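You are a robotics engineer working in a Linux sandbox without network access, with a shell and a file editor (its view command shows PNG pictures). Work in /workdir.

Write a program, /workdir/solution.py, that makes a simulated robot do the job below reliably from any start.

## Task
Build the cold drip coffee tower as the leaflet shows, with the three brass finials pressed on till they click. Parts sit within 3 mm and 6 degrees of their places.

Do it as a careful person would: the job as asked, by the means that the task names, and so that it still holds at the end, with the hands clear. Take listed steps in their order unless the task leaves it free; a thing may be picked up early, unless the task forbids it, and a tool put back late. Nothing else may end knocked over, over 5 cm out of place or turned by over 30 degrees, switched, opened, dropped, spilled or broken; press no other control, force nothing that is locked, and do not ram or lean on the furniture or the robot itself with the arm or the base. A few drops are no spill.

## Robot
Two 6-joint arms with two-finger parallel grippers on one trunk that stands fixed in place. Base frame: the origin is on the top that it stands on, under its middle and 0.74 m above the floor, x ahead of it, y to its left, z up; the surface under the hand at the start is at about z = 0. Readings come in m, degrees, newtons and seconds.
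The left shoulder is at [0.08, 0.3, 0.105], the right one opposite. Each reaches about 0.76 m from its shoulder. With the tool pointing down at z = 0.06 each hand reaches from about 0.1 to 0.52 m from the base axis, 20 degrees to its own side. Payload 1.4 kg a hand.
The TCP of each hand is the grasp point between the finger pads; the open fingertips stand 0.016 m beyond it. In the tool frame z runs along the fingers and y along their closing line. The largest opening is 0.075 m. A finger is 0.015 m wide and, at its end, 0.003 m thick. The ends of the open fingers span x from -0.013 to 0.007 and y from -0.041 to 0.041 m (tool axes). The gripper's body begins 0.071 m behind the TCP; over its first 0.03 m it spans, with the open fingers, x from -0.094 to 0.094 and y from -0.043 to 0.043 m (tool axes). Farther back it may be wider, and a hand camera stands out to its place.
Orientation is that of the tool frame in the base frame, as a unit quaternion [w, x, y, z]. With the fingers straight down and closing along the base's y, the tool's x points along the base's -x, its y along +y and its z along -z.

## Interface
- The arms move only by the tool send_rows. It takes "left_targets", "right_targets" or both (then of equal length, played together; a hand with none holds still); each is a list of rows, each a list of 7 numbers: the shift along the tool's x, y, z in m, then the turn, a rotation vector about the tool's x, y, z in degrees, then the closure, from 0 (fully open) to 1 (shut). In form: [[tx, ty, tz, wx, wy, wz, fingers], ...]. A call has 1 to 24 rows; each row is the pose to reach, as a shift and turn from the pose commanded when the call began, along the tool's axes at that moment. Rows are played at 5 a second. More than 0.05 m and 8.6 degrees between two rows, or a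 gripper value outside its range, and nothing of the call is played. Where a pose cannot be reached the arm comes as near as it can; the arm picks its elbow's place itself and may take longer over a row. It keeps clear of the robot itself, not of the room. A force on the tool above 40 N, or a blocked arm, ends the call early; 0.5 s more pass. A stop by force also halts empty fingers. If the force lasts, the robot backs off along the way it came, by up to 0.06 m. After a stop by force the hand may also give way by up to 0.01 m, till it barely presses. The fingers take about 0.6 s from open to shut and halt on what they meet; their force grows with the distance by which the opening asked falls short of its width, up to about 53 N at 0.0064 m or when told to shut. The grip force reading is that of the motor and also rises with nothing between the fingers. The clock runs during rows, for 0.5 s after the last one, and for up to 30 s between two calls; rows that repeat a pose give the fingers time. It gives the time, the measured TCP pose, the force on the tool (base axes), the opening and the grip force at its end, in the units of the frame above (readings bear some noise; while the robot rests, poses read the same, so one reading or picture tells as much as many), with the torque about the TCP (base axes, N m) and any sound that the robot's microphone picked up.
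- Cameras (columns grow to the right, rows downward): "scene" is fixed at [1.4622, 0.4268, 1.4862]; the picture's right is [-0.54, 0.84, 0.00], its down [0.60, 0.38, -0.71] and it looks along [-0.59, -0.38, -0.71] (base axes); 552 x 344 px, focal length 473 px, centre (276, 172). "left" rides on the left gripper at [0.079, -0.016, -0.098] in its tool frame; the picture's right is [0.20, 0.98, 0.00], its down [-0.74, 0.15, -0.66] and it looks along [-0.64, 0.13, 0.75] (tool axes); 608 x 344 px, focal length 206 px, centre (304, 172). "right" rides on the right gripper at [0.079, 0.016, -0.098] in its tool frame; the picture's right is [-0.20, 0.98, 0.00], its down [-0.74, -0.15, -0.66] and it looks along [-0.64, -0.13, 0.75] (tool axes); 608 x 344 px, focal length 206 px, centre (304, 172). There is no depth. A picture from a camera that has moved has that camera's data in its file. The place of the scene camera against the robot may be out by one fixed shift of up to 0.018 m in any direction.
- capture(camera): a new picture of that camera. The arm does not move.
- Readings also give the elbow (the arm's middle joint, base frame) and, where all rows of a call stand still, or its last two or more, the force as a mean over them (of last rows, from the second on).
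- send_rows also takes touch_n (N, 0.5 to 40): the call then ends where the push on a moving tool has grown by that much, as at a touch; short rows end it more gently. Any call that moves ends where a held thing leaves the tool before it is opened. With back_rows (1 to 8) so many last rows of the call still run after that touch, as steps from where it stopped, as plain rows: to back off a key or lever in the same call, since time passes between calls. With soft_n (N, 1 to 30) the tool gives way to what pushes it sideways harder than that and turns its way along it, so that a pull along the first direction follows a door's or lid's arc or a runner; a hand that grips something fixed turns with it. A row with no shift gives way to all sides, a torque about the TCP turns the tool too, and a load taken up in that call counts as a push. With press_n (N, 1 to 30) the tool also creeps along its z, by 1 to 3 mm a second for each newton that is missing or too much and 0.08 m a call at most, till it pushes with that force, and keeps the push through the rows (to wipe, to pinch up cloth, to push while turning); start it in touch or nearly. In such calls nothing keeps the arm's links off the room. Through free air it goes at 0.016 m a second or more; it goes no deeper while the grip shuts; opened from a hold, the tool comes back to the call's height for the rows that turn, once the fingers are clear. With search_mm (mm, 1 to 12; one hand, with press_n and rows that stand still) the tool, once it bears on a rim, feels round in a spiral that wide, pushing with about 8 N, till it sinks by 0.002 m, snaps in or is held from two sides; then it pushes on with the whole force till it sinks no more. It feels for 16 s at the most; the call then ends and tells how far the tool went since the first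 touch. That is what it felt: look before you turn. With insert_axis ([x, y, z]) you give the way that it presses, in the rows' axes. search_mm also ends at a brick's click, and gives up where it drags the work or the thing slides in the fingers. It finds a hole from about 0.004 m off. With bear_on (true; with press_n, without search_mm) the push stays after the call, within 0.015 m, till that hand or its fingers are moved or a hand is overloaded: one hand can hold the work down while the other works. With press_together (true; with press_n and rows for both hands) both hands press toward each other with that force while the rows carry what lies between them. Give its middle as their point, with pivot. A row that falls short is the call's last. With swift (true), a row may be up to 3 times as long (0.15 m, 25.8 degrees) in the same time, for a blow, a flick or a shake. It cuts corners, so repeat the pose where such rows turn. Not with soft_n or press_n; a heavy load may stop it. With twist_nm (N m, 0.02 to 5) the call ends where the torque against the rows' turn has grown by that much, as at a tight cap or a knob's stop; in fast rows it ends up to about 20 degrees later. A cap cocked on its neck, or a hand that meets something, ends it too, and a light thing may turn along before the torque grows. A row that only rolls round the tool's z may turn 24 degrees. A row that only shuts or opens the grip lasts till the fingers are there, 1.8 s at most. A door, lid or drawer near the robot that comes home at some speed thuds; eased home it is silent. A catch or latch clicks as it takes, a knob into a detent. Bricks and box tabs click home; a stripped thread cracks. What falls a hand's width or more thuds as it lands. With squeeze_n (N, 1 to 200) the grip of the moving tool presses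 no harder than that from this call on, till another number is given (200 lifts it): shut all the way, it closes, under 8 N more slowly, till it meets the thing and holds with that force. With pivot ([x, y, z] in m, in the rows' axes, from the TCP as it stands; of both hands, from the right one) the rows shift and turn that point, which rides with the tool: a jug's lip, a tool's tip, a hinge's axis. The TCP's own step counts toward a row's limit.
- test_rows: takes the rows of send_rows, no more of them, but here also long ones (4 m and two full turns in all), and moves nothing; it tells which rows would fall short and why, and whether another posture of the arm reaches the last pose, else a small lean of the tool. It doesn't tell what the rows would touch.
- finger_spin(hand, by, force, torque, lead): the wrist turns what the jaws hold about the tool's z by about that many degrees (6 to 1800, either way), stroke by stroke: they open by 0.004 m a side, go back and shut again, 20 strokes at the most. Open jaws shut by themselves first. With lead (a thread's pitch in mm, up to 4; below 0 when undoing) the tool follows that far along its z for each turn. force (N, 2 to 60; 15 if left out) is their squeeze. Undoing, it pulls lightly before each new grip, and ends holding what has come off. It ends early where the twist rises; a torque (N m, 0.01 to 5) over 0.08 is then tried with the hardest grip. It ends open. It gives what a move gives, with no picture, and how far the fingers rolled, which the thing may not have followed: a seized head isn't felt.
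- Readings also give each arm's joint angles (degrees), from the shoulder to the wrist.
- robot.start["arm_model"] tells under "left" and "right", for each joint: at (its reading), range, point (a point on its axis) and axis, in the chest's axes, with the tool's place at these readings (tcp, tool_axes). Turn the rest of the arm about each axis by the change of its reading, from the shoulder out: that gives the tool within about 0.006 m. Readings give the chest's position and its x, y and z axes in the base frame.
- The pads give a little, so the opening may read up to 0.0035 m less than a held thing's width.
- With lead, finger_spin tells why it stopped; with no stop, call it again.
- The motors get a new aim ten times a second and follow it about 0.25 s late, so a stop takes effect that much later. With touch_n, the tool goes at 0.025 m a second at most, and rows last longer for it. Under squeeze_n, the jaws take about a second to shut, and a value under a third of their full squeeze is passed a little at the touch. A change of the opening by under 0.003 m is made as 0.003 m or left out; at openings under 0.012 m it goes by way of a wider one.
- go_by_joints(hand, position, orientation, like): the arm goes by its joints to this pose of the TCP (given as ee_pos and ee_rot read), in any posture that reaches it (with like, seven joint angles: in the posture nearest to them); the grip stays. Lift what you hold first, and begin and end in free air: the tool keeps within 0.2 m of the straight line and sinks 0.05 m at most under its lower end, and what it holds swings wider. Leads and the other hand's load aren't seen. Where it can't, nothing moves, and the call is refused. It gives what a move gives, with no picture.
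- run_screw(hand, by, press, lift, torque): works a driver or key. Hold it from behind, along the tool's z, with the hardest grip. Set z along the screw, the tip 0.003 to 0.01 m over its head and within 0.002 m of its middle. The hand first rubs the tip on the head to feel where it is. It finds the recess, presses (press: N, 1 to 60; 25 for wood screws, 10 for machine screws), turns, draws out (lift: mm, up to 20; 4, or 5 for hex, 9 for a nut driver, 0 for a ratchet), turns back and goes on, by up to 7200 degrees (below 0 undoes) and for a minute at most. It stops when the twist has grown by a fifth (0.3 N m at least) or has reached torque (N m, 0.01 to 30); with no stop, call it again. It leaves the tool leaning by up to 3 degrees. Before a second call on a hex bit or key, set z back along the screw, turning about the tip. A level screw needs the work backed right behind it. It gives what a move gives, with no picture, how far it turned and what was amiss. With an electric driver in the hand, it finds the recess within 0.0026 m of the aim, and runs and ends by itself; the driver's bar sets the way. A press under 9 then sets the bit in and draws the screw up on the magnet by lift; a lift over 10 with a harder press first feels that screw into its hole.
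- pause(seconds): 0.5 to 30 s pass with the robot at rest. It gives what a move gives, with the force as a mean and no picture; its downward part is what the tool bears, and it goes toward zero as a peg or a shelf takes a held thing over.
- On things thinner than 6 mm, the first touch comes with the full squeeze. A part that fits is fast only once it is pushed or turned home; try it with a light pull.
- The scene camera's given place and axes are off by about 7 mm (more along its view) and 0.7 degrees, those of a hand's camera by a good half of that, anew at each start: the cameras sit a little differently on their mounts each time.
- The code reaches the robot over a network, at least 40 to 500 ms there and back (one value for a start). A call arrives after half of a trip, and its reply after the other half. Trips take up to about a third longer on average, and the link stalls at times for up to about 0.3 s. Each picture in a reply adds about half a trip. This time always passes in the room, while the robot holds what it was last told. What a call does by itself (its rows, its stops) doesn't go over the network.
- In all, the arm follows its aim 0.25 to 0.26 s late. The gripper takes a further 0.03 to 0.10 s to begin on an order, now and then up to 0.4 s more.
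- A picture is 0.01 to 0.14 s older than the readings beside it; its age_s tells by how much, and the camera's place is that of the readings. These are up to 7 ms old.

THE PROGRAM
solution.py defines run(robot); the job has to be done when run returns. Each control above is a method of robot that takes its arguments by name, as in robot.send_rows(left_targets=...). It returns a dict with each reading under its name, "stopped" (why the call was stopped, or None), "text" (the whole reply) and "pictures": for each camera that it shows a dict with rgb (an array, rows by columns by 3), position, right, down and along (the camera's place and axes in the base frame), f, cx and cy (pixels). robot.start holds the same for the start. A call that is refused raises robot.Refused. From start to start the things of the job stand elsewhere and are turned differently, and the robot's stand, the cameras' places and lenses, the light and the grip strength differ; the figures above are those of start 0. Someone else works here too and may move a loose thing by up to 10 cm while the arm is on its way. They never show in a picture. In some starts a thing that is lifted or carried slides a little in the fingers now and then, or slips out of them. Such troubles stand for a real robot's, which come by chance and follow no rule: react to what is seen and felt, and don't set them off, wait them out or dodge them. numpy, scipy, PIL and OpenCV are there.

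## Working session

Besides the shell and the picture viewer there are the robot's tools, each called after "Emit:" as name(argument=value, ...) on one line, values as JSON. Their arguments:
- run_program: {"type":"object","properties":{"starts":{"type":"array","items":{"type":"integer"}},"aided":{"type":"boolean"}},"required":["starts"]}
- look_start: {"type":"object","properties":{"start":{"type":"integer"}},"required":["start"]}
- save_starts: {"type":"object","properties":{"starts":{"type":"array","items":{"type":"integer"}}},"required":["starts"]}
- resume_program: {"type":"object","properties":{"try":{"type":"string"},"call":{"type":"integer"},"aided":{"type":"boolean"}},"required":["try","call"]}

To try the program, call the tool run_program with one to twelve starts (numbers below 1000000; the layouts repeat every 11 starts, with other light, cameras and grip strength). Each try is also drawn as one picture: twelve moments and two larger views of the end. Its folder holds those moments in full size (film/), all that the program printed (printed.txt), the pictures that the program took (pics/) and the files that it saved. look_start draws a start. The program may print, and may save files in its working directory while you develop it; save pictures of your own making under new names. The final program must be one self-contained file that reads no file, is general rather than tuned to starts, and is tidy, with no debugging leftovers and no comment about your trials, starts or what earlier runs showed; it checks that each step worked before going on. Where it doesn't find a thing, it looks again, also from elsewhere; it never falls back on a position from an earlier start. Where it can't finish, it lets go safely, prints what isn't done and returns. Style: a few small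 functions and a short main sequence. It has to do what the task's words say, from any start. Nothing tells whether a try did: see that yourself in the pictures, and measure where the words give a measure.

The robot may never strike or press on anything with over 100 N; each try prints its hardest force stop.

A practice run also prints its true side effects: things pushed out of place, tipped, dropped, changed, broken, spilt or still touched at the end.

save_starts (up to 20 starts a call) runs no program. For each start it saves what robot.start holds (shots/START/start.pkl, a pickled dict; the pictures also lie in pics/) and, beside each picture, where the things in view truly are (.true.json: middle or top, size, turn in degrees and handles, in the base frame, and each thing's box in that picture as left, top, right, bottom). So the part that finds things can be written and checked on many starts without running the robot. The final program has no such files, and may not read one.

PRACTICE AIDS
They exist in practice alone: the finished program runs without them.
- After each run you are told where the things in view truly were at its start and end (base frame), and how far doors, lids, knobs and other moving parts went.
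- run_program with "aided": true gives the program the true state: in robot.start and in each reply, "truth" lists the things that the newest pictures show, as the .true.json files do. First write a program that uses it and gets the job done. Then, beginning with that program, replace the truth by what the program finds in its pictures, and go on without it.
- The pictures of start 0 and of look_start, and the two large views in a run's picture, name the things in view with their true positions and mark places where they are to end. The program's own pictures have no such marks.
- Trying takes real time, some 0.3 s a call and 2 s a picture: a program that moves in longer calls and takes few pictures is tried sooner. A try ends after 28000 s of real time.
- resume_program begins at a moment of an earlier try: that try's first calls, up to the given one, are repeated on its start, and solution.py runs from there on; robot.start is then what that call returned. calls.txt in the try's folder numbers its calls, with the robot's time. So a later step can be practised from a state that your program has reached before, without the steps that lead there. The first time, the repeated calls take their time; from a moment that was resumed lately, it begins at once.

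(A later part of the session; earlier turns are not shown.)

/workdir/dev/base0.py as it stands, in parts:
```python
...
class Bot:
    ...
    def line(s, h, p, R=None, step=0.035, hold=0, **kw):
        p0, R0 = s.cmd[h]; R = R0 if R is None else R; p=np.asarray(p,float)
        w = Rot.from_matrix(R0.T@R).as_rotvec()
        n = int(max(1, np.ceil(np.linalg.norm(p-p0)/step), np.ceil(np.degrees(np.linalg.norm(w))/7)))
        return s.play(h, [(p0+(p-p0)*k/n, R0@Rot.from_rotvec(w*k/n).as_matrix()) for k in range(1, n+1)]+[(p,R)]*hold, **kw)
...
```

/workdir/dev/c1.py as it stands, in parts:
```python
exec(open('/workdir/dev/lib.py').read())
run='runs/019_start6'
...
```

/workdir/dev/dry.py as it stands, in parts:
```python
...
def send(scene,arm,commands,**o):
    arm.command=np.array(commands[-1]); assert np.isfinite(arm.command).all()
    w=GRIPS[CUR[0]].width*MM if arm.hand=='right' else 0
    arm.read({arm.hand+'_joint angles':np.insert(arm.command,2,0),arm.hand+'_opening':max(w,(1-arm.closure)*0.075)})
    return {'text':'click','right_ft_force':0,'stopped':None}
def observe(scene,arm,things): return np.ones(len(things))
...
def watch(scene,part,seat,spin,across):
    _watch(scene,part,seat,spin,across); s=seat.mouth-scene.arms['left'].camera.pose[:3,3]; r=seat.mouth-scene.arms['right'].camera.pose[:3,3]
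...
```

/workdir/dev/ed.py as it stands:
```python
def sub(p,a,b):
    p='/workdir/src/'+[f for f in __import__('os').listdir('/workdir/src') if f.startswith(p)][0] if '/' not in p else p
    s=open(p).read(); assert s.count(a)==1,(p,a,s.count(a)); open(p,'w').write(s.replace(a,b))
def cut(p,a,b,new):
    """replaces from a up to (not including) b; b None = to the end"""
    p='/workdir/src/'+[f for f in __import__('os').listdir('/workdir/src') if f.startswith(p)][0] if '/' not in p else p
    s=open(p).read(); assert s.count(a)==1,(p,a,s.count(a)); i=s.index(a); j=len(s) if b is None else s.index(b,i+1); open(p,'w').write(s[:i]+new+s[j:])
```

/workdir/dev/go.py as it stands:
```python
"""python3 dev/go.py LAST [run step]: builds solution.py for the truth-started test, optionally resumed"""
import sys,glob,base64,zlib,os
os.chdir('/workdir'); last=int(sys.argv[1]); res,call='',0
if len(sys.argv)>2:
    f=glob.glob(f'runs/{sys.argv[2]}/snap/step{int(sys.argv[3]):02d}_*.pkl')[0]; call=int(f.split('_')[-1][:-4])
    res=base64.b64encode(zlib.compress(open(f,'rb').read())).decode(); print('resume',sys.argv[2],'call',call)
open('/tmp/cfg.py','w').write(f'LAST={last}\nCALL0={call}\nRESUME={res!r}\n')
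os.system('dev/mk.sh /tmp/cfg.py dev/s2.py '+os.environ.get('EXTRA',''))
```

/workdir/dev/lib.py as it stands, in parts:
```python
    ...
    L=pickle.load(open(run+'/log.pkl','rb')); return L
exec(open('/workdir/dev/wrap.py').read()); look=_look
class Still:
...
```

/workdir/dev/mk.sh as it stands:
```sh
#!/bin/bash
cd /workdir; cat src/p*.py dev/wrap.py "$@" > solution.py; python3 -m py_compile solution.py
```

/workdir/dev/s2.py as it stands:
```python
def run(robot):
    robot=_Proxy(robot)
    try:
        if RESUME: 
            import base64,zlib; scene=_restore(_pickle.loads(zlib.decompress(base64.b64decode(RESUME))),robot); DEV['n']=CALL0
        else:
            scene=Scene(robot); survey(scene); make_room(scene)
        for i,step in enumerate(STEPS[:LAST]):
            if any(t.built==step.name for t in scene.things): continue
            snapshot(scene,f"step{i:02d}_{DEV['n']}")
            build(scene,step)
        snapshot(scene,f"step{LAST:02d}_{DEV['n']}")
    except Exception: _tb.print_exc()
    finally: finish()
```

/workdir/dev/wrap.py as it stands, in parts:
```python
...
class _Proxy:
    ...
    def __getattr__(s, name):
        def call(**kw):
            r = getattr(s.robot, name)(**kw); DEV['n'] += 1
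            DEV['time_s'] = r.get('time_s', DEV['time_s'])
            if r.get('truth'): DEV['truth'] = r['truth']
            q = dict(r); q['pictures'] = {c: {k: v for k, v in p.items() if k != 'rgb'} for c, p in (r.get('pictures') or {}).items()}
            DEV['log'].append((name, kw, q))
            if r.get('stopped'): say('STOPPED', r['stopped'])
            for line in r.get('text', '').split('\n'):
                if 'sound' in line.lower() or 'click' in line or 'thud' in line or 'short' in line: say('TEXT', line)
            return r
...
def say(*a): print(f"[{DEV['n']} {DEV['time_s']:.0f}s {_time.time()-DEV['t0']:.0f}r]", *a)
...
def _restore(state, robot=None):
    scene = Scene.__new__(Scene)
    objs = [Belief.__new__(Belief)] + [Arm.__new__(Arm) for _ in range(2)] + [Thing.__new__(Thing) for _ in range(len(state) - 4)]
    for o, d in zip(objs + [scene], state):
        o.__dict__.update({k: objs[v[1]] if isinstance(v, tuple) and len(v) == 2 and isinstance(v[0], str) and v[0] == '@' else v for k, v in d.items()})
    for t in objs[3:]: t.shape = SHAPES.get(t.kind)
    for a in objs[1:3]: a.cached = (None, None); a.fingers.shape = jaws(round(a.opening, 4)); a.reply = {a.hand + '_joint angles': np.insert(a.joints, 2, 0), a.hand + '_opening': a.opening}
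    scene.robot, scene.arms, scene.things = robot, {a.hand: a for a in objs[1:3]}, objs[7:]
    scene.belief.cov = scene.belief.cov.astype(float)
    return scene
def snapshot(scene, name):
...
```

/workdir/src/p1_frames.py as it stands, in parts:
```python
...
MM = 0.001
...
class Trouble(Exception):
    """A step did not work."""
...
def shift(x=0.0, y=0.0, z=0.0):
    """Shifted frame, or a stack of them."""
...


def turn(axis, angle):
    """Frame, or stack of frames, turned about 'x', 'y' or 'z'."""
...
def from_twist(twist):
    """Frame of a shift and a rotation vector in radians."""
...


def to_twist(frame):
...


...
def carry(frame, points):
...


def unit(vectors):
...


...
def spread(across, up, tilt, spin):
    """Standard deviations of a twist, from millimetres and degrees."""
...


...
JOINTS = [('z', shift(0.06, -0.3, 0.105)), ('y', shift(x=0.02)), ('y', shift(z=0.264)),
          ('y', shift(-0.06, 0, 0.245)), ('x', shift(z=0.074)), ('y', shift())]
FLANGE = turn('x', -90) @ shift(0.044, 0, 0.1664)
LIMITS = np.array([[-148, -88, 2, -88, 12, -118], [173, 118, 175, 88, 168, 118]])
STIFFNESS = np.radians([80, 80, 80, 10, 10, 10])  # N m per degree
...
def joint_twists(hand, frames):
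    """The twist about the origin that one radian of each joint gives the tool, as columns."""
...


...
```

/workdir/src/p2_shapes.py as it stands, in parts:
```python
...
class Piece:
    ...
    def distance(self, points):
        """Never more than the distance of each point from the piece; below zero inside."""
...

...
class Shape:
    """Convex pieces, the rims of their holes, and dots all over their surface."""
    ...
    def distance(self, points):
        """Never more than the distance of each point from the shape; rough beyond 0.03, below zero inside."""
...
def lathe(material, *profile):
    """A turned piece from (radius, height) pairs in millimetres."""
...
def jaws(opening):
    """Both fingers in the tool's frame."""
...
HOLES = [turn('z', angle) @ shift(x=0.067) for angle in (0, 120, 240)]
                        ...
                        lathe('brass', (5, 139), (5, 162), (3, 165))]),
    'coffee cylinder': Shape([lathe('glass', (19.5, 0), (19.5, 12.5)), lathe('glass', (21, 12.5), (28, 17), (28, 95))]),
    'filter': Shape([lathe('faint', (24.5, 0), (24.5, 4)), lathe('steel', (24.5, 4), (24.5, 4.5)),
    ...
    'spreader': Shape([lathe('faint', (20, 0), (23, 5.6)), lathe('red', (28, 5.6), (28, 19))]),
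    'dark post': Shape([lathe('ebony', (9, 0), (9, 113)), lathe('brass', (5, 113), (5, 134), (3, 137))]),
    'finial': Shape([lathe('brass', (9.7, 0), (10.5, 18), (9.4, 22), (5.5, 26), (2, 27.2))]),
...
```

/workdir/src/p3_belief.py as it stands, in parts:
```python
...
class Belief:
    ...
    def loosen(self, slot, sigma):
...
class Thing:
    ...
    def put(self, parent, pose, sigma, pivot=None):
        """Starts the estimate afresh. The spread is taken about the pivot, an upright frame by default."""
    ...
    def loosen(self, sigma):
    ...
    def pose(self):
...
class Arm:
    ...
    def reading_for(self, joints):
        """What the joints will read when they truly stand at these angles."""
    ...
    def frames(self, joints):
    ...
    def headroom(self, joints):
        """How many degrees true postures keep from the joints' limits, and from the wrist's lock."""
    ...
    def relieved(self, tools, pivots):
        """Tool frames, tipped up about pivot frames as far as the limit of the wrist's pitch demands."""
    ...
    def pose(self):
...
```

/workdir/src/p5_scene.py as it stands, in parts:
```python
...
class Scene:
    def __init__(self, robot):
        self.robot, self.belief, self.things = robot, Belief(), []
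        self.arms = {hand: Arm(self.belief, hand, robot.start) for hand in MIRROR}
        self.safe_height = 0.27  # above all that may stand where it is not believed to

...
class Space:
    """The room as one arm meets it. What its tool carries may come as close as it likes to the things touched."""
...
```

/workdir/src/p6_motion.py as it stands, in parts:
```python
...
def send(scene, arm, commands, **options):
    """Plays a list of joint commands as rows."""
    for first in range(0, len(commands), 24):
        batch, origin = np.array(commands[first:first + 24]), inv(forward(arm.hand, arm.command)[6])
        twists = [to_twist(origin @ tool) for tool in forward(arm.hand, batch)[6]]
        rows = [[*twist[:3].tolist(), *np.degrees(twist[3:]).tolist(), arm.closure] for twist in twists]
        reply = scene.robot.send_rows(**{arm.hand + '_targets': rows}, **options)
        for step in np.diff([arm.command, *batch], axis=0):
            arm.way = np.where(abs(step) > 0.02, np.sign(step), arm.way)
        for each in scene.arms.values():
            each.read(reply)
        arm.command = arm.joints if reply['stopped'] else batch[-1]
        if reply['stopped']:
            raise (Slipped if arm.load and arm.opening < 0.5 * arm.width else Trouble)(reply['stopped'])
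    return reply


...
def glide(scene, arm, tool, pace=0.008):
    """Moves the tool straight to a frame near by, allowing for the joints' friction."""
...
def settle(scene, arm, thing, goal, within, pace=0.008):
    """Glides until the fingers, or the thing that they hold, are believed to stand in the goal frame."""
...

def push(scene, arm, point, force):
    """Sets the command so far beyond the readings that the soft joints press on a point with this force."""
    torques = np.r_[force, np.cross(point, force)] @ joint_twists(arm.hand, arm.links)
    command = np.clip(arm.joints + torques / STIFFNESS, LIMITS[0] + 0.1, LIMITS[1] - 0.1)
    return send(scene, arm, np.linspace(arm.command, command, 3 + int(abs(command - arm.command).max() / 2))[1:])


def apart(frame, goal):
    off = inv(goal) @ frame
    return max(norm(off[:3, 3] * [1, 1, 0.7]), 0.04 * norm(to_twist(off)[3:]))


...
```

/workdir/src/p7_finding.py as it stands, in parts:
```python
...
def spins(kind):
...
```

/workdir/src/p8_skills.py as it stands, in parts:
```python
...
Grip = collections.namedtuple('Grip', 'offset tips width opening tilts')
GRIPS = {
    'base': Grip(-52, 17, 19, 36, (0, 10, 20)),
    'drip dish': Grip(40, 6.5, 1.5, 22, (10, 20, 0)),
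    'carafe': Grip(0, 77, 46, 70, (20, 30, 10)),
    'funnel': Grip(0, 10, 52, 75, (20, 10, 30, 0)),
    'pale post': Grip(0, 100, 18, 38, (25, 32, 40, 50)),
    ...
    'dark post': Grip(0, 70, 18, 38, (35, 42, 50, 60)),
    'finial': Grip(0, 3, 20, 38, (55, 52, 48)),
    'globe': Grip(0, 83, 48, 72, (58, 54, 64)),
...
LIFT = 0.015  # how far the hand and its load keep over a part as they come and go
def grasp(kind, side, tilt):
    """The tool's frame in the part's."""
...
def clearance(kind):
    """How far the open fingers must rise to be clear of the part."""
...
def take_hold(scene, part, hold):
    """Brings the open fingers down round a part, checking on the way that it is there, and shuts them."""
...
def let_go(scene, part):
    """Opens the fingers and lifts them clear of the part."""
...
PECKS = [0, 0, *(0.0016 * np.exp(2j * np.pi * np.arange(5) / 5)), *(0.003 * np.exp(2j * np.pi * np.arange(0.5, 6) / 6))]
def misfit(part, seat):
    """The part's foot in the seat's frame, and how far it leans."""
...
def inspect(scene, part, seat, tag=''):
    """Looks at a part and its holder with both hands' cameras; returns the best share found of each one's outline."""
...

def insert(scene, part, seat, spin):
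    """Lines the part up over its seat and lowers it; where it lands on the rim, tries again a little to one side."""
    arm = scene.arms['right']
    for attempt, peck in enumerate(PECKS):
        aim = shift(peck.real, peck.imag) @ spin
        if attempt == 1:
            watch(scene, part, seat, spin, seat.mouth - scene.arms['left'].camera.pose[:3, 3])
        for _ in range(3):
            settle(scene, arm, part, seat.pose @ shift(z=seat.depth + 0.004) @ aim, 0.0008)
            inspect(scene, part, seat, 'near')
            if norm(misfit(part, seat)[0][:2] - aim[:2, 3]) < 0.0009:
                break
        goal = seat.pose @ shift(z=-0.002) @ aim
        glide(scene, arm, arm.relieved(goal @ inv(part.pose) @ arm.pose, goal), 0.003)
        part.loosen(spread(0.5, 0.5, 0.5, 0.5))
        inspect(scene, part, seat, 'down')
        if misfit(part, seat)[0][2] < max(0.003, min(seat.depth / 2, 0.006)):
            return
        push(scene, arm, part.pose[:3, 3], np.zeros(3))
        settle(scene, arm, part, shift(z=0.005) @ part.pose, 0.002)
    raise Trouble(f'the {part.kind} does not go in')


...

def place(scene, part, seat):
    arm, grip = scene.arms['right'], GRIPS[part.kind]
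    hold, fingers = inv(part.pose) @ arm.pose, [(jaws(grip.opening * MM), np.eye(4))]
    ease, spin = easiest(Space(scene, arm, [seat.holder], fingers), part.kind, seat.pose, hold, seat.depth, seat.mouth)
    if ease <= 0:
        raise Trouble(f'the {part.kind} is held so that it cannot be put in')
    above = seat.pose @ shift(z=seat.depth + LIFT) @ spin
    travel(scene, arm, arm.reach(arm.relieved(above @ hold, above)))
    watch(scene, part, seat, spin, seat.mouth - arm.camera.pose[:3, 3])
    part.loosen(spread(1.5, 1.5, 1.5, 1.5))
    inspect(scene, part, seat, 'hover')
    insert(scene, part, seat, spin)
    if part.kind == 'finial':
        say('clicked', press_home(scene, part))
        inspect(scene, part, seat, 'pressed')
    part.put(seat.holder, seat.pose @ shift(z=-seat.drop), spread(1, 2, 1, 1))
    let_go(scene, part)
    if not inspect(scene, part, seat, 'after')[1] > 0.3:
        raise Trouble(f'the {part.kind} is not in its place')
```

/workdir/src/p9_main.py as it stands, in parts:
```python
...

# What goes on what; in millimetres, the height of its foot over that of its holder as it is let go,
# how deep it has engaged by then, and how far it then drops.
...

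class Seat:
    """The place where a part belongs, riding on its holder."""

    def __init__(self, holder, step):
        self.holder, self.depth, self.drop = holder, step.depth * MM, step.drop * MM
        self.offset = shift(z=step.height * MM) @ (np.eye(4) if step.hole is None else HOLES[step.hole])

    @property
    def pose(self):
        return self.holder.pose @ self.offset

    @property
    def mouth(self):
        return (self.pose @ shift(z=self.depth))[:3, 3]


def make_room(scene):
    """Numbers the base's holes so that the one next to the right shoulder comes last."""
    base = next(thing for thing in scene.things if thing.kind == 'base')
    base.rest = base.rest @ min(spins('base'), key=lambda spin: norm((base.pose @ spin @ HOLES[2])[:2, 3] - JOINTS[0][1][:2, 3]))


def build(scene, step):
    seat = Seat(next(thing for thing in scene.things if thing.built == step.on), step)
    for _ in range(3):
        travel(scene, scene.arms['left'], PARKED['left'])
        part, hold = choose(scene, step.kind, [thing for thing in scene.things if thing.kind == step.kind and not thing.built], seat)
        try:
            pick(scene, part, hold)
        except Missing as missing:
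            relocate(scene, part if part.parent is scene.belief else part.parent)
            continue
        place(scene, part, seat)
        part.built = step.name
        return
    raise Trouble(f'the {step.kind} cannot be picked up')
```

View /workdir/v/a.png

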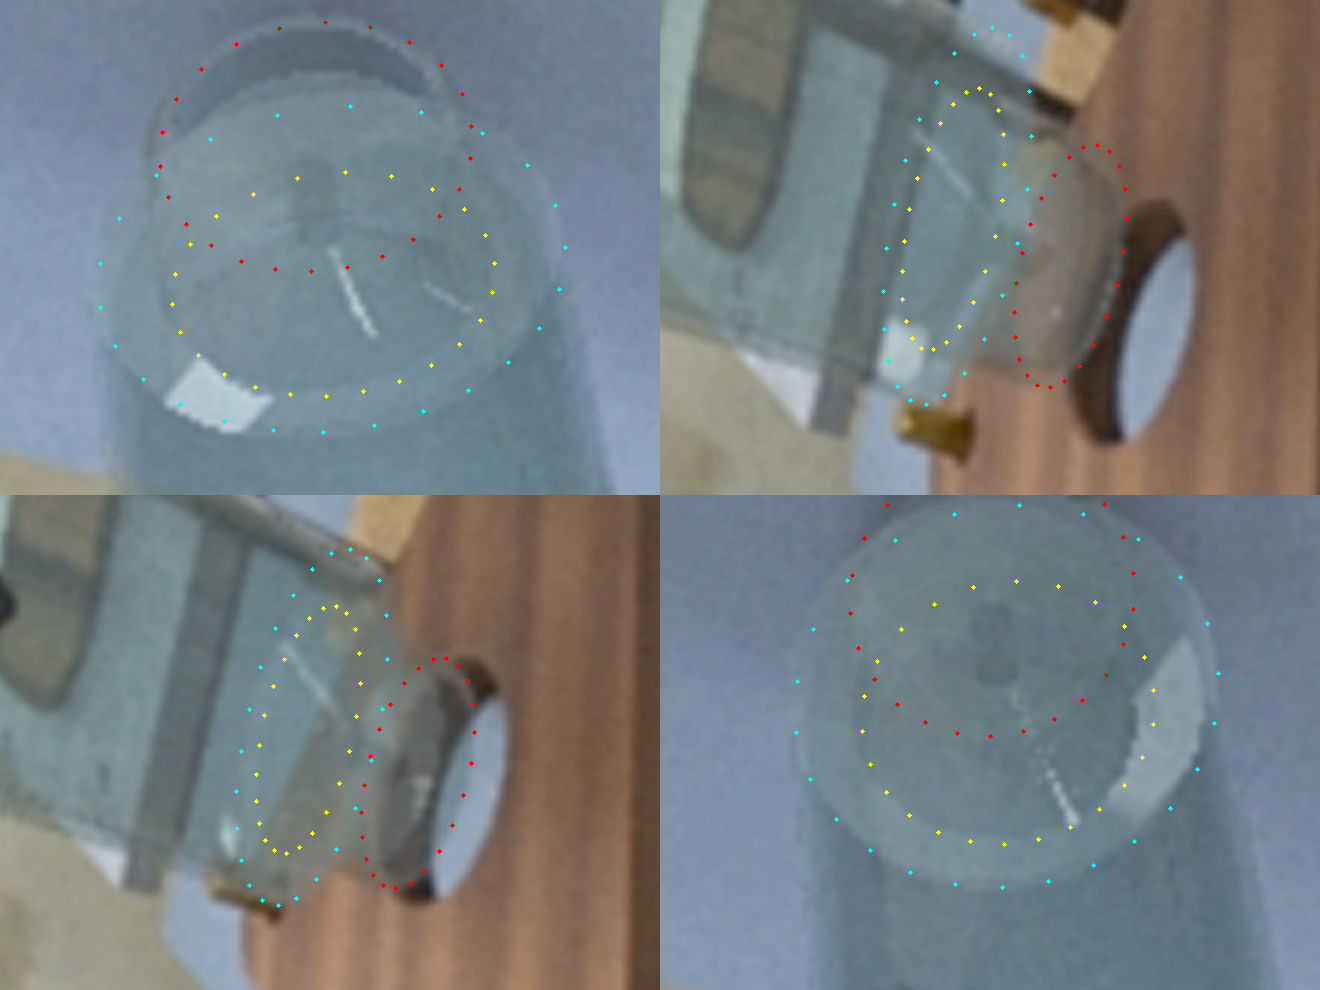

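```bash
cd /workdir; export OMP_NUM_THREADS=1 OPENBLAS_NUM_THREADS=1; cp -r src /tmp/src_bak2; cat > /tmp/e.py <<'E'
import sys; sys.path.insert(0,'/workdir/dev')
from ed import *
sub('p2',"Shape([lathe('glass', (19.5, 0), (19.5, 12.5)), lathe('glass', (21, 12.5), (28, 17), (28, 95))])","Shape([lathe('glass', (19.5, 0), (19.5, 20)), lathe('glass', (28, 20), (28, 95))])")
sub('p2',"lathe('ebony', (9, 0), (9, 113)), lathe('brass', (5, 113), (5, 134), (3, 137))","lathe('ebony', (9, 0), (9, 115)), lathe('brass', (5, 115), (5, 134), (3, 137))")
sub('p5',"        self.safe_height = 0.27","        self.clicks = 0\n        self.safe_height = 0.27")
sub('p6',"""        arm.command = arm.joints if reply['stopped'] else batch[-1]
""","""        arm.command = arm.joints if reply['stopped'] else batch[-1]
        scene.clicks += any(sound in str(reply.get('heard')) for sound in ('snap', 'click'))
""")
sub('p8',"'base': Grip(-52, 17, 19, 36, (0, 10, 20)),","'base': Grip(-51.6, 19.5, 19, 36, (0, 10)),")
sub('p8',"'finial': Grip(0, 3, 20, 38, (55, 52, 48)),","'finial': Grip(0, 5, 20, 38, (55, 52, 48)),")
cut('p8',"def insert(","def place(",'''def lower(scene, part, seat, aim):
    """Lowers the part into its seat, a deep one in stages; returns whether it got there."""
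    arm = scene.arms['right']
    for height in [*np.arange(seat.depth - 0.01, 0.02, -0.03), 0]:
        goal = seat.pose @ shift(z=height - 0.002) @ aim
        glide(scene, arm, arm.relieved(goal @ inv(part.pose) @ arm.pose, goal), 0.003)
        part.loosen(spread(0.5, 0.5, 0.5, 0.5))
        inspect(scene, part, seat, 'down')
        if misfit(part, seat)[0][2] > height + np.clip(seat.depth / 2, 0.003, 0.006):
            return False
    return True


def insert(scene, part, seat, spin):
    """Lines the part up over its seat and lowers it; where it lands on the rim, tries again a little to one side."""
    arm = scene.arms['right']
    for attempt, peck in enumerate(PECKS):
        aim = shift(peck.real, peck.imag) @ spin
        if attempt == 1:
            watch(scene, part, seat, spin, seat.mouth - scene.arms['left'].camera.pose[:3, 3])
        for _ in range(3):
            settle(scene, arm, part, seat.pose @ shift(z=seat.depth + 0.004) @ aim, 0.0008)
            inspect(scene, part, seat, 'near')
            if norm(misfit(part, seat)[0][:2] - aim[:2, 3]) < 0.0009:
                break
        if lower(scene, part, seat, aim):
            return
        push(scene, arm, part.pose[:3, 3], np.zeros(3))
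        settle(scene, arm, part, shift(z=0.005) @ part.pose, 0.002)
    raise Trouble(f'the {part.kind} does not go in')


def pressing_hold(scene, part):
    """The hold on a seated finial that leaves the wrist the most room to press."""
    arm, options = scene.arms['right'], []
    space = Space(scene, arm, [part, part.parent], [(jaws(GRIPS[part.kind].opening * MM), np.eye(4))])
    for tilt, spin in itertools.product(range(50, 76, 5), turn('z', np.arange(0, 360, 5))):
        tool = part.pose @ spin @ grasp(part.kind, 0, tilt)
        joints = arm.reach(tool)
        if arm.headroom(joints) > 5:
            give = yielding(arm, joints, part.pose[:3, 3], [0, 0, -1])[3]
            force = (LIMITS[1, 3] - arm.reading_for(joints)[3]) / give
            ease = space.ease(np.array([[tool, shift(z=clearance(part.kind) + LIFT) @ tool]]))[0]
            options.append((min(force / 28, 1) + 0.2 * min(ease, 1) - 9 * (ease <= 0) - 0.001 * (tilt + abs(joints[4] - 90)), inv(part.pose) @ tool, tilt, force, ease))
    say('pressing', np.array(max(options, key=lambda option: option[0])[2:]))
    return max(options, key=lambda option: option[0])[1]


def press_home(scene, part):
    """Takes a seated finial anew and presses it straight down, harder and harder, until it clicks."""
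    arm, clicks = scene.arms['right'], scene.clicks
    take_hold(scene, part, pressing_hold(scene, part))
    for force in (4, 8, 12, 15, 18, 21, 24, 27):
        reply = push(scene, arm, part.pose[:3, 3], [0, 0, -force])
        say('press', force, reply['right_ft_force'], (arm.pose[:3, 3] * 1000).round(1), arm.command.round(1), (arm.command - arm.joints).round(1))
        if scene.clicks > clicks:
            break
    for force in (force / 2, 2, 0):
        push(scene, arm, part.pose[:3, 3], [0, 0, -force])
    let_go(scene, part)
    return scene.clicks > clicks


''')
sub('p8',"""    if part.kind == 'finial':
        say('clicked', press_home(scene, part))
        inspect(scene, part, seat, 'pressed')
    part.put(seat.holder, seat.pose @ shift(z=-seat.drop), spread(1, 2, 1, 1))""","""    part.put(seat.holder, seat.pose, spread(1, 2, 1, 1))""")
cut('p6',"def push(","def apart(",'''def yielding(arm, joints, point, force):
    """How many degrees each soft joint gives as the tool presses on a point with this force."""
    return np.r_[force, np.cross(point, force)] @ joint_twists(arm.hand, arm.frames(joints)) / STIFFNESS


def push(scene, arm, point, force):
    """Sets the command so far beyond the readings that the tool presses on a point with this force."""
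    command = np.clip(arm.joints + yielding(arm, arm.true_joints, point, force), LIMITS[0] + 0.1, LIMITS[1] - 0.1)
    return send(scene, arm, np.linspace(arm.command, command, 3 + int(abs(command - arm.command).max() / 2))[1:])


''')
cut('p9',"# What goes on what","class Seat",'''# What goes on what; in millimetres, the height of its foot over that of its holder, and how deep it engages.
Step = collections.namedtuple('Step', 'name kind on hole height depth')
STEPS = [
    Step('drip dish', 'drip dish', 'base', None, 19, 5),
    Step('carafe', 'carafe', 'drip dish', None, 3, 13),
    Step('funnel', 'funnel', 'carafe', None, 80, 8),
    *[Step(f'pale post {hole + 1}', 'pale post', 'base', hole, 10, 14) for hole in range(3)],
    Step('lower shelf', 'shelf', 'base', None, 149, 26),
    Step('coffee cylinder', 'coffee cylinder', 'lower shelf', None, -8, 20),
    Step('filter', 'filter', 'coffee cylinder', None, 24, 71),
    Step('spreader', 'spreader', 'coffee cylinder', None, 89, 6),
    *[Step(f'dark post {hole + 1}', 'dark post', 'lower shelf', hole, 12, 14) for hole in range(3)],
    Step('upper shelf', 'shelf', 'lower shelf', None, 127, 22),
    *[Step(f'finial {hole + 1}', 'finial', 'upper shelf', hole, 12, 10) for hole in range(3)],
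    Step('globe', 'globe', 'upper shelf', None, 0, 12),
    Step('lid', 'lid', 'globe', None, 92, 6),
    Step('needle', 'needle', 'lid', None, -89, 106),
]


''')
sub('p9',"self.holder, self.depth, self.drop = holder, step.depth * MM, step.drop * MM","self.holder, self.depth = holder, step.depth * MM")
cut('p9',"def make_room(","def build(",'''def roomier(scene, base):
    """A pose close to the base's own, and clear of other things, in which the arm is least cramped as it builds."""
    x, y, angle = np.mgrid[-0.045:0.046:0.005, -0.045:0.046:0.005, -24:25:4].reshape(3, -1)
    moved = np.hypot(x, y) + 0.0003 * abs(angle)
    poses, moved = (shift(x, y) @ base.pose @ turn('z', angle))[moved < 0.046], moved[moved < 0.046]
    reach = norm((poses[:, None] @ [np.eye(4), *HOLES])[..., :2, 3] - SHOULDER, axis=-1)
    outline = base.shape.pieces[0].corners + [0, 0, 0.003]
    gap = np.min([other.shape.distance(carry(inv(other.pose) @ poses, outline)).min(1)
                  for other in scene.things if other.known and other is not base], axis=0)
    merit = np.minimum(reach[:, 1:].min(1), 0.19) + 0.5 * np.minimum(reach[:, 0], 0.235) - 0.15 * moved
    return poses[np.argmax(merit - 2 * np.maximum(0.02 - gap, 0))]


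def drag(scene, base, goal):
    """Takes the base by the web on its leading side and draws it over the table."""
    arm, start, options = scene.arms['right'], base.pose, []
    space = Space(scene, arm, [base], [(jaws(GRIPS['base'].opening * MM), np.eye(4))])
    for spin, side, tilt in itertools.product(spins('base'), (90, -90), GRIPS['base'].tilts):
        hold = spin @ grasp('base', side, tilt)
        ease = space.ease(np.array([[shift(z=z) @ pose @ hold for pose in (start, goal) for z in (0, 0.025)]]))[0]
        options.append((min(ease, 1) + 0.3 * unit(hold[:2, 3]) @ unit((inv(start) @ goal)[:2, 3]) - 0.005 * tilt - 9 * (ease <= 0), hold))
    merit, hold = max(options, key=lambda option: option[0])
    say('drag', merit, start[:3, 3], to_twist(inv(start) @ goal))
    take_hold(scene, base, hold)
    for share in np.linspace(0, 1, 2 + int(apart(start, goal) / 0.005))[1:]:
        settle(scene, arm, arm.fingers, start @ from_twist(share * to_twist(inv(start) @ goal)) @ hold, 0.004)
        say('dragging', round(share, 2), (to_twist(inv(goal @ hold) @ arm.pose) * 1000).round(1), arm.reply['right_ft_force'], arm.opening, (arm.command - arm.joints).round(1))
    push(scene, arm, goal[:3, 3], np.zeros(3))
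    base.put(scene.belief, goal, spread(6, 0, 0, 6))
    let_go(scene, base)
    say('dragged', observe(scene, arm, [base]), to_twist(inv(goal) @ base.pose))


def make_room(scene):
    """Draws the base a little away from the right shoulder if need be, and numbers its holes, the nearest last."""
    base = next(thing for thing in scene.things if thing.kind == 'base')
    goal = roomier(scene, base)
    if apart(base.pose, goal) > 0.006:
        drag(scene, base, goal)
    base.rest = base.rest @ min(spins('base'), key=lambda spin: norm((base.pose @ spin @ HOLES[2])[:2, 3] - SHOULDER))


''')
sub('p9',"""        part.built = step.name
        return
""","""        part.built = step.name
        if step.kind == 'finial':
            say('clicked', press_home(scene, part))
            inspect(scene, part, seat, 'pressed')
        return
""")
sub('p1',"FLANGE = ","SHOULDER = JOINTS[0][1][:2, 3]\nFLANGE = ")
sub('/workdir/dev/wrap.py',"if 'sound' in line.lower() or 'click' in line or 'thud' in line or 'short' in line","if 'heard' in line or 'short' in line")
sub('/workdir/dev/wrap.py',"    scene.belief.cov = scene.belief.cov.astype(float)\n","    scene.belief.cov = scene.belief.cov.astype(float); scene.__dict__.setdefault('clicks', 0)\n")
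E
python3 /tmp/e.py; python3 dev/go.py 20 019_start6 14
```

```text
resume 019_start6 call 440
```

Emit:
resume_program(try="019_start6", call=440, aided=true)

```text
start 6: the program ran to its end; ended at 1164 s after 285 calls; force stops 0; side effects: none; picture: runs/020_start6/film.png
truly, at the start (base frame, m): tower base middle [0.305, -0.274, 0.012], turned 92.0 degrees; drip dish middle [0.394, -0.122, 0.008], turned 94.0 degrees; small carafe middle [0.291, -0.117, 0.044], turned 73.0 degrees; white funnel middle [0.199, -0.107, 0.012], turned 81.0 degrees; pale post middle [0.268, -0.6, 0.091], turned 92.0 degrees; dark post middle [0.27, -0.65, 0.091], turned 92.0 degrees; pale post middle [0.218, -0.602, 0.091], turned 92.0 degrees; dark post middle [0.22, -0.652, 0.091], turned 92.0 degrees; pale post middle [0.168, -0.604, 0.091], turned 92.0 degrees; dark post middle [0.17, -0.654, 0.091], turned 92.0 degrees; tower shelf middle [0.396, -0.493, 0.006], turned 93.0 degrees; tower shelf middle [0.184, -0.465, 0.006], turned 90.0 degrees; coffee cylinder middle [0.416, -0.024, 0.048], turned 101.0 degrees; steel filter middle [0.333, 0.008, 0.031], turned 97.0 degrees; red spreader middle [0.155, 0.013, 0.01], turned 110.0 degrees; water globe middle [0.395, 0.108, 0.049], turned 114.0 degrees
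truly, at the end (base frame, m): tower base middle [0.305, -0.274, 0.012], turned 92.0 degrees; drip dish middle [0.322, -0.273, 0.027], turned 68.0 degrees; small carafe middle [0.322, -0.272, 0.066], turned 31.0 degrees; white funnel middle [0.322, -0.271, 0.114], turned 36.0 degrees; pale post middle [0.357, -0.331, 0.093], turned 93.0 degrees; dark post middle [0.357, -0.331, 0.23], turned -101.0 degrees; pale post middle [0.254, -0.276, 0.093], turned 152.0 degrees; dark post middle [0.253, -0.277, 0.23], turned -147.0 degrees; tower shelf middle [0.304, -0.274, 0.282], turned 92.0 degrees; tower shelf middle [0.33, -0.287, 0.155], turned -147.0 degrees; coffee cylinder middle [0.321, -0.274, 0.189], turned 60.0 degrees; steel filter middle [0.321, -0.273, 0.196], turned 55.0 degrees; red spreader middle [0.322, -0.273, 0.239], turned -53.0 degrees; water globe middle [0.322, -0.273, 0.321], turned 72.0 degrees; globe lid middle [0.321, -0.273, 0.372], turned 34.0 degrees; drip needle middle [0.322, -0.273, 0.338], turned -179.0 degrees
578r] choose lid [50.      1.1939  0.9096] [0.262  0.1007 0.    ]
[644 1046s 582r] pick 0.51 [  3.6   3.2  31.2  10.2  -3.9 -11.1]
[646 1047s 583r] pick 0.45 [-1.5 -1.2 10.4 -5.6  2.7  5.9]
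[653 1061s 591r] find lid:0.68@0.26,0.10 lid:0.71@0.26,0.10 lid:0.66@0.26,0.11 lid:0.67@0.27,0.10
[654 1063s 592r] choose lid [50.      1.1935  0.9095] [0.2614 0.1031 0.    ]
[657 1069s 595r] pick 0.5 [ 1.1  3.5 30.1  4.1  2.7 -3.8]
[659 1071s 596r] pick 0.49 [-0.1  2.3 11.7  8.7  1.2 -2.1]
[661 1074s 598r] closed 0.053 [-0.1 -1.2 -1.9 -6.5 -5.3  4.1]
[663 1076s 600r] lifted 0.053 [0.53] [  0.6   0.2   1.3 -12.8  -8.8   0.4]
[668 1089s 611r] hover [0.81 0.84 0.41 0.57] [-1.4  3.8 21. ] 3.8 sd [0.6 0.3 0.2] lag [-0.   0.5 -1.2  0.4  0.2 -0.1]
[671 1091s 614r] near [0.71 0.78 0.37 0.73] [0.1 0.1 9.7] 1.2 sd [0.5 0.2 0.2] lag [ 0.8  0.4 -0.6  0.2  0.9  0.3]
[674 1093s 617r] down [0.49 0.83 0.37 0.82] [ 0.6 -0.9 -0.8] 0.7 sd [0.5 0.2 0.2] lag [ 0.1  0.3 -0.7 -0.   0.   0. ]
[678 1098s 620r] after [0.85 0.9  0.44 0.88] [ 0.4 -0.7 -0.7] 0.6 sd [0.4 0.2 0.2] lag [ 0.2  0.5 -0.8  0.2  0.2  0. ]
[680 1105s 623r] choose needle [80.      1.183   0.5213] [ 0.1202 -0.6501  0.0024]
[683 1112s 627r] pick 0.51 [ 0.5 -1.5 33.5 -3.  33.9 -7.1]
[685 1114s 628r] pick 0.69 [ 0.3 -2.5 12.6  0.9 16.2 -2.7]
[687 1117s 629r] closed 0.0187 [ 1.2  0.4  0.7  2.2 -9.3 -3.6]
[689 1120s 632r] lifted 0.0187 [0.79] [ 0.5 -0.1 -0.2 -3.6  5.2  0.1]
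[695 1134s 642r] hover [ nan 0.48 0.95 0.76] [ -1.5  -6.1 114.6] 1.6 sd [1.3 2.  0.8] lag [ 0.   0.6 -1.2 -0.2 -0.3 -0. ]
[700 1138s 646r] near [ nan 0.43 0.95 0.89] [ -0.3  -0.9 112.3] 0.3 sd [1.1 1.6 0.6] lag [-1.1 -0.1 -0.  -1.  -1.2  0.1]
[703 1140s 648r] near [ nan 0.47 1.   0.83] [ -1.    0.5 109.9] 0.4 sd [0.9 1.5 0.5] lag [ 0.1  0.  -0.3 -0.9  0.2 -0. ]
[708 1143s 651r] near [ nan 0.41 1.   0.89] [ -0.6   0.2 111.6] 0.4 sd [0.9 1.4 0.5] lag [-0.   0.1 -0.4 -0.9  0.2  0. ]
[711 1146s 655r] down [ nan 0.47 0.97 0.93] [ 0.8 -1.4 91.2] 1.0 sd [0.9 1.5 0.4] lag [ 0.5  0.3 -0.8 -0.8  0.4 -0.2]
[714 1150s 664r] down [0.86 0.45 0.85 0.85] [-1.7  1.6 66.5] 0.6 sd [0.2 0.2 0.3] lag [ 0.9  0.   0.  -1.5  0.6  0.2]
[717 1154s 670r] down [0.76 0.47 1.   0.75] [ 0.4  0.1 34.5] 0.1 sd [0.2 0.2 0.2] lag [ 0.1 -0.2  0.1 -1.3 -0.2 -0.2]
[720 1158s 678r] down [0.56 0.38 0.37 0.52] [ 0.5 -1.  -1.7] 0.9 sd [0.4 0.5 0.6] lag [ 0.3  0.3 -0.1 -0.8 -0.  -0.1]
[725 1163s 682r] after [0.76 0.69 0.42 0.56] [-0.3 -0.8 -0.3] 0.3 sd [0.3 0.2 0.2] lag [ 0.3  0.5 -0.4  0.4  0.2 -0.1]
```

```bash
cd /workdir; head -95 runs/020_start6/printed.txt | cut -c1-170
```

```text
[441 747s 351r] choose finial [55.      1.0149  0.9291] [ 0.2681 -0.6954  0.0199]
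[445 757s 355r] pick 0.88 [-1.2 -2.8 42.  -3.2  8.6  1.6]
[447 759s 356r] pick 0.96 [ 2.1  0.7 15.1 -4.2 -7.1 -0.5]
[451 764s 358r] closed 0.0201 [ 0.8 -0.4 -0.7 -2.8 -3.2 -0.6]
[453 766s 360r] lifted 0.0201 [0.8] [-0.3 -0.1  1.5  2.8 -8.   0.7]
[459 780s 369r] hover [0.72 0.83 0.81 0.82] [-1.2 -1.3 22.7] 0.7 sd [0.6 0.4 0.2] lag [ 0.3  0.  -0.4 -0.4  0.3  0.1]
[463 783s 372r] near [0.86 0.79 0.76  nan] [ 0.4  0.5 13.7] 0.3 sd [0.5 0.2 0.1] lag [ 0.1 -0.  -0.2 -0.7 -0.1 -0.2]
[466 786s 377r] down [0.91 0.55 0.7  0.91] [ 0.7 -0.2  1.4] 0.6 sd [0.3 0.2 0.2] lag [ 0.2  0.   0.2 -0.4 -0.   0.1]
[470 791s 380r] after [0.7  0.94 0.73 0.69] [ 0.5 -0.3  1.8] 0.3 sd [0.2 0.2 0.2] lag [-0.1  0.4 -0.3  0.2 -0.3 -0. ]
[470 791s 380r] pressing [50.     29.9772  0.9743]
[473 795s 382r] pick 1.0 [ 0.1 -1.2 42.5  9.4 -0.3  0.5]
[475 797s 383r] pick 0.7 [-1.4 -1.  15.8  4.9  4.8  0.9]
[477 800s 385r] closed 0.0201 [-0.3  0.6 -0.4 -3.4 -2.9 -2.7]
[478 801s 387r] press 4 [-0.4, -0.7, 1.8] [ 349.  -321.8  307.3] [ -5.3 -19.   89.2  63.9  89.2  -5.7] [-0.2  0.8  1.   3.3 -0.4 -0.2]
[479 802s 389r] press 8 [0.8, -1.2, 7.5] [ 348.1 -322.1  306.2] [ -5.1 -18.2  90.3  68.   89.7  -5.5] [ 0.1  1.7  1.9  7.3  0.1 -0.2]
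[480 804s 391r] press 12 [-0.3, -0.4, 8.5] [ 348.1 -322.4  302.5] [ -5.2 -17.6  91.5  71.8  89.8  -5.3] [ 0.1  2.1  2.7 11.   0.3  0.1]
[481 805s 392r] TEXT heard: snap
[481 805s 392r] press 15 [1.1, -0.6, 13.7] [ 348.1 -323.   299.5] [ -5.3 -16.8  92.7  74.4  89.7  -5.4] [ 0.2  2.8  3.5 13.6  0.4  0.1]
[486 813s 401r] clicked True
[488 813s 402r] pressed [0.72 0.97 0.8  0.75] [ 0.6 -0.7  1.6] 0.7 sd [0.2 0.1 0.1] lag [ 0.   0.7 -1.   0.7 -0.2  0. ]
[490 821s 405r] choose finial [55.      1.0179  0.9947] [ 0.2189 -0.6962  0.0212]
[494 830s 409r] pick 1.0 [ 1.4 -1.2 41.3 -1.5  1.5  5.5]
[496 832s 410r] pick 0.95 [-0.8 -0.9 17.6  0.5  6.4 -2.8]
[498 835s 412r] closed 0.0204 [-0.3 -0.1  0.5  2.2  2.3 -2.4]
[500 837s 413r] lifted 0.0204 [0.73] [-1.  -0.4  0.2  4.8 -6.8 -0.1]
[505 852s 424r] hover [0.82 0.81 0.81 0.69] [-0.3  2.1 22.1] 2.5 sd [0.6 0.4 0.2] lag [-0.2 -0.2 -0.1 -0.8 -0.6 -0.1]
[510 856s 428r] near [0.89 0.78 0.83 0.6 ] [-0.9 -1.1 14.2] 0.7 sd [0.4 0.2 0.2] lag [-0.   0.2 -0.6 -0.3 -0.4 -0.4]
[515 859s 431r] near [0.86 0.77 0.81  nan] [ 0.1 -0.  14.7] 0.2 sd [0.4 0.2 0.1] lag [ 0.2  0.  -0.3 -0.6  0.2 -0. ]
[518 862s 435r] down [0.94 0.62 0.77 0.8 ] [-0.6 -0.2  1. ] 0.5 sd [0.4 0.2 0.2] lag [-0.1 -0.1  0.5 -0.5 -0.5 -0.2]
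[522 867s 439r] after [0.76 0.91 0.86 0.82] [0.8 0.4 2.7] 0.4 sd [0.2 0.2 0.2] lag [ 0.1  0.2 -0.2  0.2 -0.2  0. ]
[522 867s 439r] pressing [50.     30.8941  0.921 ]
[525 872s 441r] pick 0.77 [ 0.6 -3.  43.  -3.4 -5.5 -4.5]
[527 874s 442r] pick 0.68 [-1.1 -0.6 16.8  2.7 -2.6 -0. ]
[529 877s 444r] closed 0.0204 [ 0.6 -0.9 -1.2  0.5 -0.7  1.5]
[530 878s 447r] press 4 [0.2, 1.2, 6.3] [ 342.  -207.9  307.8] [ 18.5 -18.7  89.7  62.5  92.   -3.1] [ 0.2  1.   0.8  3.8 -0.  -0.1]
[531 879s 449r] press 8 [0.1, 0.2, 8.1] [ 340.9 -208.3  306.4] [ 18.3 -18.1  91.   66.2  92.   -3. ] [ 0.1  1.7  1.9  7.3  0.2 -0. ]
[532 881s 451r] press 12 [0.4, 0.2, 12.4] [ 340.  -208.7  304.2] [ 18.2 -17.4  92.3  70.1  91.8  -3.1] [ 0.1  2.3  3.1 10.8  0.2  0. ]
[533 882s 453r] press 15 [1.4, 0.6, 13.3] [ 339.4 -209.1  301.4] [ 18.1 -16.7  93.2  73.3  91.6  -3.2] [ 0.2  3.   3.6 13.9  0.4  0.1]
[534 883s 456r] TEXT heard: snap
[534 883s 456r] press 18 [0.7, 1.2, 15.8] [ 339.1 -209.   297.4] [ 17.9 -16.1  94.4  76.   91.3  -3.4] [ 0.1  3.4  4.4 16.4  0.4 -0. ]
[540 893s 466r] clicked True
[542 893s 467r] pressed [0.84 0.59 0.77 0.75] [0.9 1.  2.2] 0.6 sd [0.2 0.1 0.1] lag [ 0.2  0.3 -0.3 -0.   0.2  0.1]
[543 899s 469r] choose finial [48.      0.7485  0.9407] [ 0.1689 -0.6979  0.0213]
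[547 909s 473r] pick 1.0 [ 0.6 -0.  40.3 -5.6 -1.5  2.7]
[549 911s 474r] pick 0.93 [-1.9  0.2 17.7  0.8  8.2 -3. ]
[551 914s 475r] closed 0.0204 [ 0.4  0.6 -1.4  3.4 -1.   2. ]
[553 916s 477r] lifted 0.0204 [0.75] [ -1.1  -0.    1.6  -0.4 -12.4  -0.3]
[559 932s 487r] hover [0.79 0.62 0.79 0.69] [-0.4  0.6 22.3] 0.4 sd [0.7 0.4 0.2] lag [ 0.8  0.2 -0.3 -0.5  0.5  0.4]
[562 935s 489r] near [0.78 0.65 0.8  0.64] [-0.9  0.5 14.4] 1.1 sd [0.4 0.2 0.2] lag [ 1.  -0.2  0.1 -0.9  0.5  0.6]
[567 938s 492r] near [0.91 0.45 0.86 0.91] [-0.6  0.4 14.1] 0.4 sd [0.4 0.2 0.1] lag [ 0.2  0.4 -0.6 -0.2 -0.2 -0.4]
[570 941s 496r] down [0.9  0.57 0.43 0.6 ] [-4.8 -0.6  9.4] 3.0 sd [0.4 0.3 0.2] lag [-0.3  0.7  0.4  1.4 -0.3 -0.4]
[577 948s 503r] near [0.9  0.55 0.81 0.67] [-1.4 -0.6 13.9] 0.3 sd [0.4 0.2 0.2] lag [ 0.2  0.8 -0.8 -0.1  0.2  0.1]
[582 952s 507r] near [0.94 0.53 0.79 0.5 ] [-0.8 -0.3 13.6] 0.4 sd [0.3 0.2 0.1] lag [ 0.3  0.5 -0.6 -0.2  0.  -0. ]
[585 955s 511r] down [0.9  0.66 0.81  nan] [-0.   0.3  1.6] 0.3 sd [0.6 0.2 0.2] lag [ 0.6  0.2  0.2 -0.5  0.3  0.2]
[589 960s 515r] after [0.84 0.97 0.81 0.89] [0.3 0.2 1.8] 0.5 sd [0.2 0.2 0.2] lag [ 0.5  0.7 -0.8  0.5  0.2  0.1]
[589 960s 515r] pressing [70.     31.1469  0.934 ]
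[592 965s 517r] pick 0.7 [ 1.8 -0.5 40.5  5.7  4.  -1.1]
[594 967s 518r] pick 0.78 [ 7.9  3.3 17.1 -4.9  0.9 -6.8]
[598 972s 521r] closed 0.0201 [-0.8 -0.4  1.9 -5.2  8.1  0.2]
[599 973s 523r] press 4 [-1.5, -2.2, 3.8] [ 250.5 -269.   305.8] [-29.7 -46.4 111.   63.2  39.8 -31.9] [0.2 0.6 0.9 2.8 1.5 0. ]
[600 974s 525r] press 8 [1.5, 0.4, 7.1] [ 249.7 -270.6  304.4] [-29.9 -46.2 112.   66.9  41.6 -31.9] [1.  0.5 2.1 5.4 3.9 1.2]
[601 976s 528r] press 12 [-0.6, 0.9, 11.8] [ 248.6 -271.4  302.8] [-30.9 -45.6 112.7  71.   42.9 -33.1] [0.5 1.2 2.7 8.9 5.3 0.5]
[602 977s 530r] TEXT heard: snap
[602 977s 530r] press 15 [-0.6, 0.9, 13.0] [ 248.  -271.8  301.3] [-31.4 -45.4 113.5  73.9  44.3 -33.7] [ 0.2  1.4  3.4 11.4  6.7  0.2]
[607 985s 539r] clicked True
[609 985s 541r] pressed [0.87 0.5  0.67 0.24] [-5.6 -2.3  1.4] 0.8 sd [0.8 0.3 0.1] lag [ 0.2  0.2 -0.3  0.2  0.4  0.3]
[611 993s 543r] choose globe [54.      1.1893  1.1841] [0.3925 0.1132 0.    ]
[614 999s 546r] pick 0.63 [  3.5  -2.6  35.2  -1.4   7.4 -10.8]
[616 1001s 547r] pick 0.73 [-1.1  1.6 15.1  1.8  4.2  4.1]
[620 1006s 550r] closed 0.049 [-0.4  2.2  1.4  8.  -0.9 -0.6]
[622 1008s 552r] lifted 0.049 [0.56] [ -0.1   1.   -1.7 -27.8   6.1 -13.4]
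[627 1020s 562r] hover [0.28 0.61 0.71 0.48] [-4.8 -3.2 21.2] 1.2 sd [0.3 0.4 0.2] lag [-0.2  0.1 -0.6 -1.3  0.1 -0.4]
[632 1024s 566r] near [0.31 0.47 0.64 0.62] [-0.1  0.7 15.7] 0.2 sd [0.2 0.3 0.2] lag [ 0.   0.3 -1.  -1.4 -0.3 -0. ]
[635 1027s 571r] down [0.31 0.52 0.5  0.51] [ 0.2  0.5 -0.8] 0.7 sd [0.3 0.3 0.2] lag [ 0.2 -0.3 -0.5 -1.6 -0.1 -0.1]
[639 1031s 575r] after [0.2  0.7  0.44 0.57] [-0.4  0.2 -2.4] 1.0 sd [0.3 0.6 0.3] lag [ 0.1  1.  -1.3  0.8 -0.1  0.1]
[641 1039s 578r] choose lid [50.      1.1939  0.9096] [0.262  0.1007 0.    ]
[644 1046s 582r] pick 0.51 [  3.6   3.2  31.2  10.2  -3.9 -11.1]
[646 1047s 583r] pick 0.45 [-1.5 -1.2 10.4 -5.6  2.7  5.9]
[653 1061s 591r] find lid:0.68@0.26,0.10 lid:0.71@0.26,0.10 lid:0.66@0.26,0.11 lid:0.67@0.27,0.10
[654 1063s 592r] choose lid [50.      1.1935  0.9095] [0.2614 0.1031 0.    ]
[657 1069s 595r] pick 0.5 [ 1.1  3.5 30.1  4.1  2.7 -3.8]
[659 1071s 596r] pick 0.49 [-0.1  2.3 11.7  8.7  1.2 -2.1]
[661 1074s 598r] closed 0.053 [-0.1 -1.2 -1.9 -6.5 -5.3  4.1]
[663 1076s 600r] lifted 0.053 [0.53] [  0.6   0.2   1.3 -12.8  -8.8   0.4]
[668 1089s 611r] hover [0.81 0.84 0.41 0.57] [-1.4  3.8 21. ] 3.8 sd [0.6 0.3 0.2] lag [-0.   0.5 -1.2  0.4  0.2 -0.1]
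[671 1091s 614r] near [0.71 0.78 0.37 0.73] [0.1 0.1 9.7] 1.2 sd [0.5 0.2 0.2] lag [ 0.8  0.4 -0.6  0.2  0.9  0.3]
[674 1093s 617r] down [0.49 0.83 0.37 0.82] [ 0.6 -0.9 -0.8] 0.7 sd [0.5 0.2 0.2] lag [ 0.1  0.3 -0.7 -0.   0.   0. ]
[678 1098s 620r] after [0.85 0.9  0.44 0.88] [ 0.4 -0.7 -0.7] 0.6 sd [0.4 0.2 0.2] lag [ 0.2  0.5 -0.8  0.2  0.2  0. ]
[680 1105s 623r] choose needle [80.      1.183   0.5213] [ 0.1202 -0.6501  0.0024]
[683 1112s 627r] pick 0.51 [ 0.5 -1.5 33.5 -3.  33.9 -7.1]
[685 1114s 628r] pick 0.69 [ 0.3 -2.5 12.6  0.9 16.2 -2.7]
[687 1117s 629r] closed 0.0187 [ 1.2  0.4  0.7  2.2 -9.3 -3.6]
[689 1120s 632r] lifted 0.0187 [0.79] [ 0.5 -0.1 -0.2 -3.6  5.2  0.1]
[695 1134s 642r] hover [ nan 0.48 0.95 0.76] [ -1.5  -6.1 114.6] 1.6 sd [1.3 2.  0.8] lag [ 0.   0.6 -1.2 -0.2 -0.3 -0. ]
[700 1138s 646r] near [ nan 0.43 0.95 0.89] [ -0.3  -0.9 112.3] 0.3 sd [1.1 1.6 0.6] lag [-1.1 -0.1 -0.  -1.  -1.2  0.1]
```

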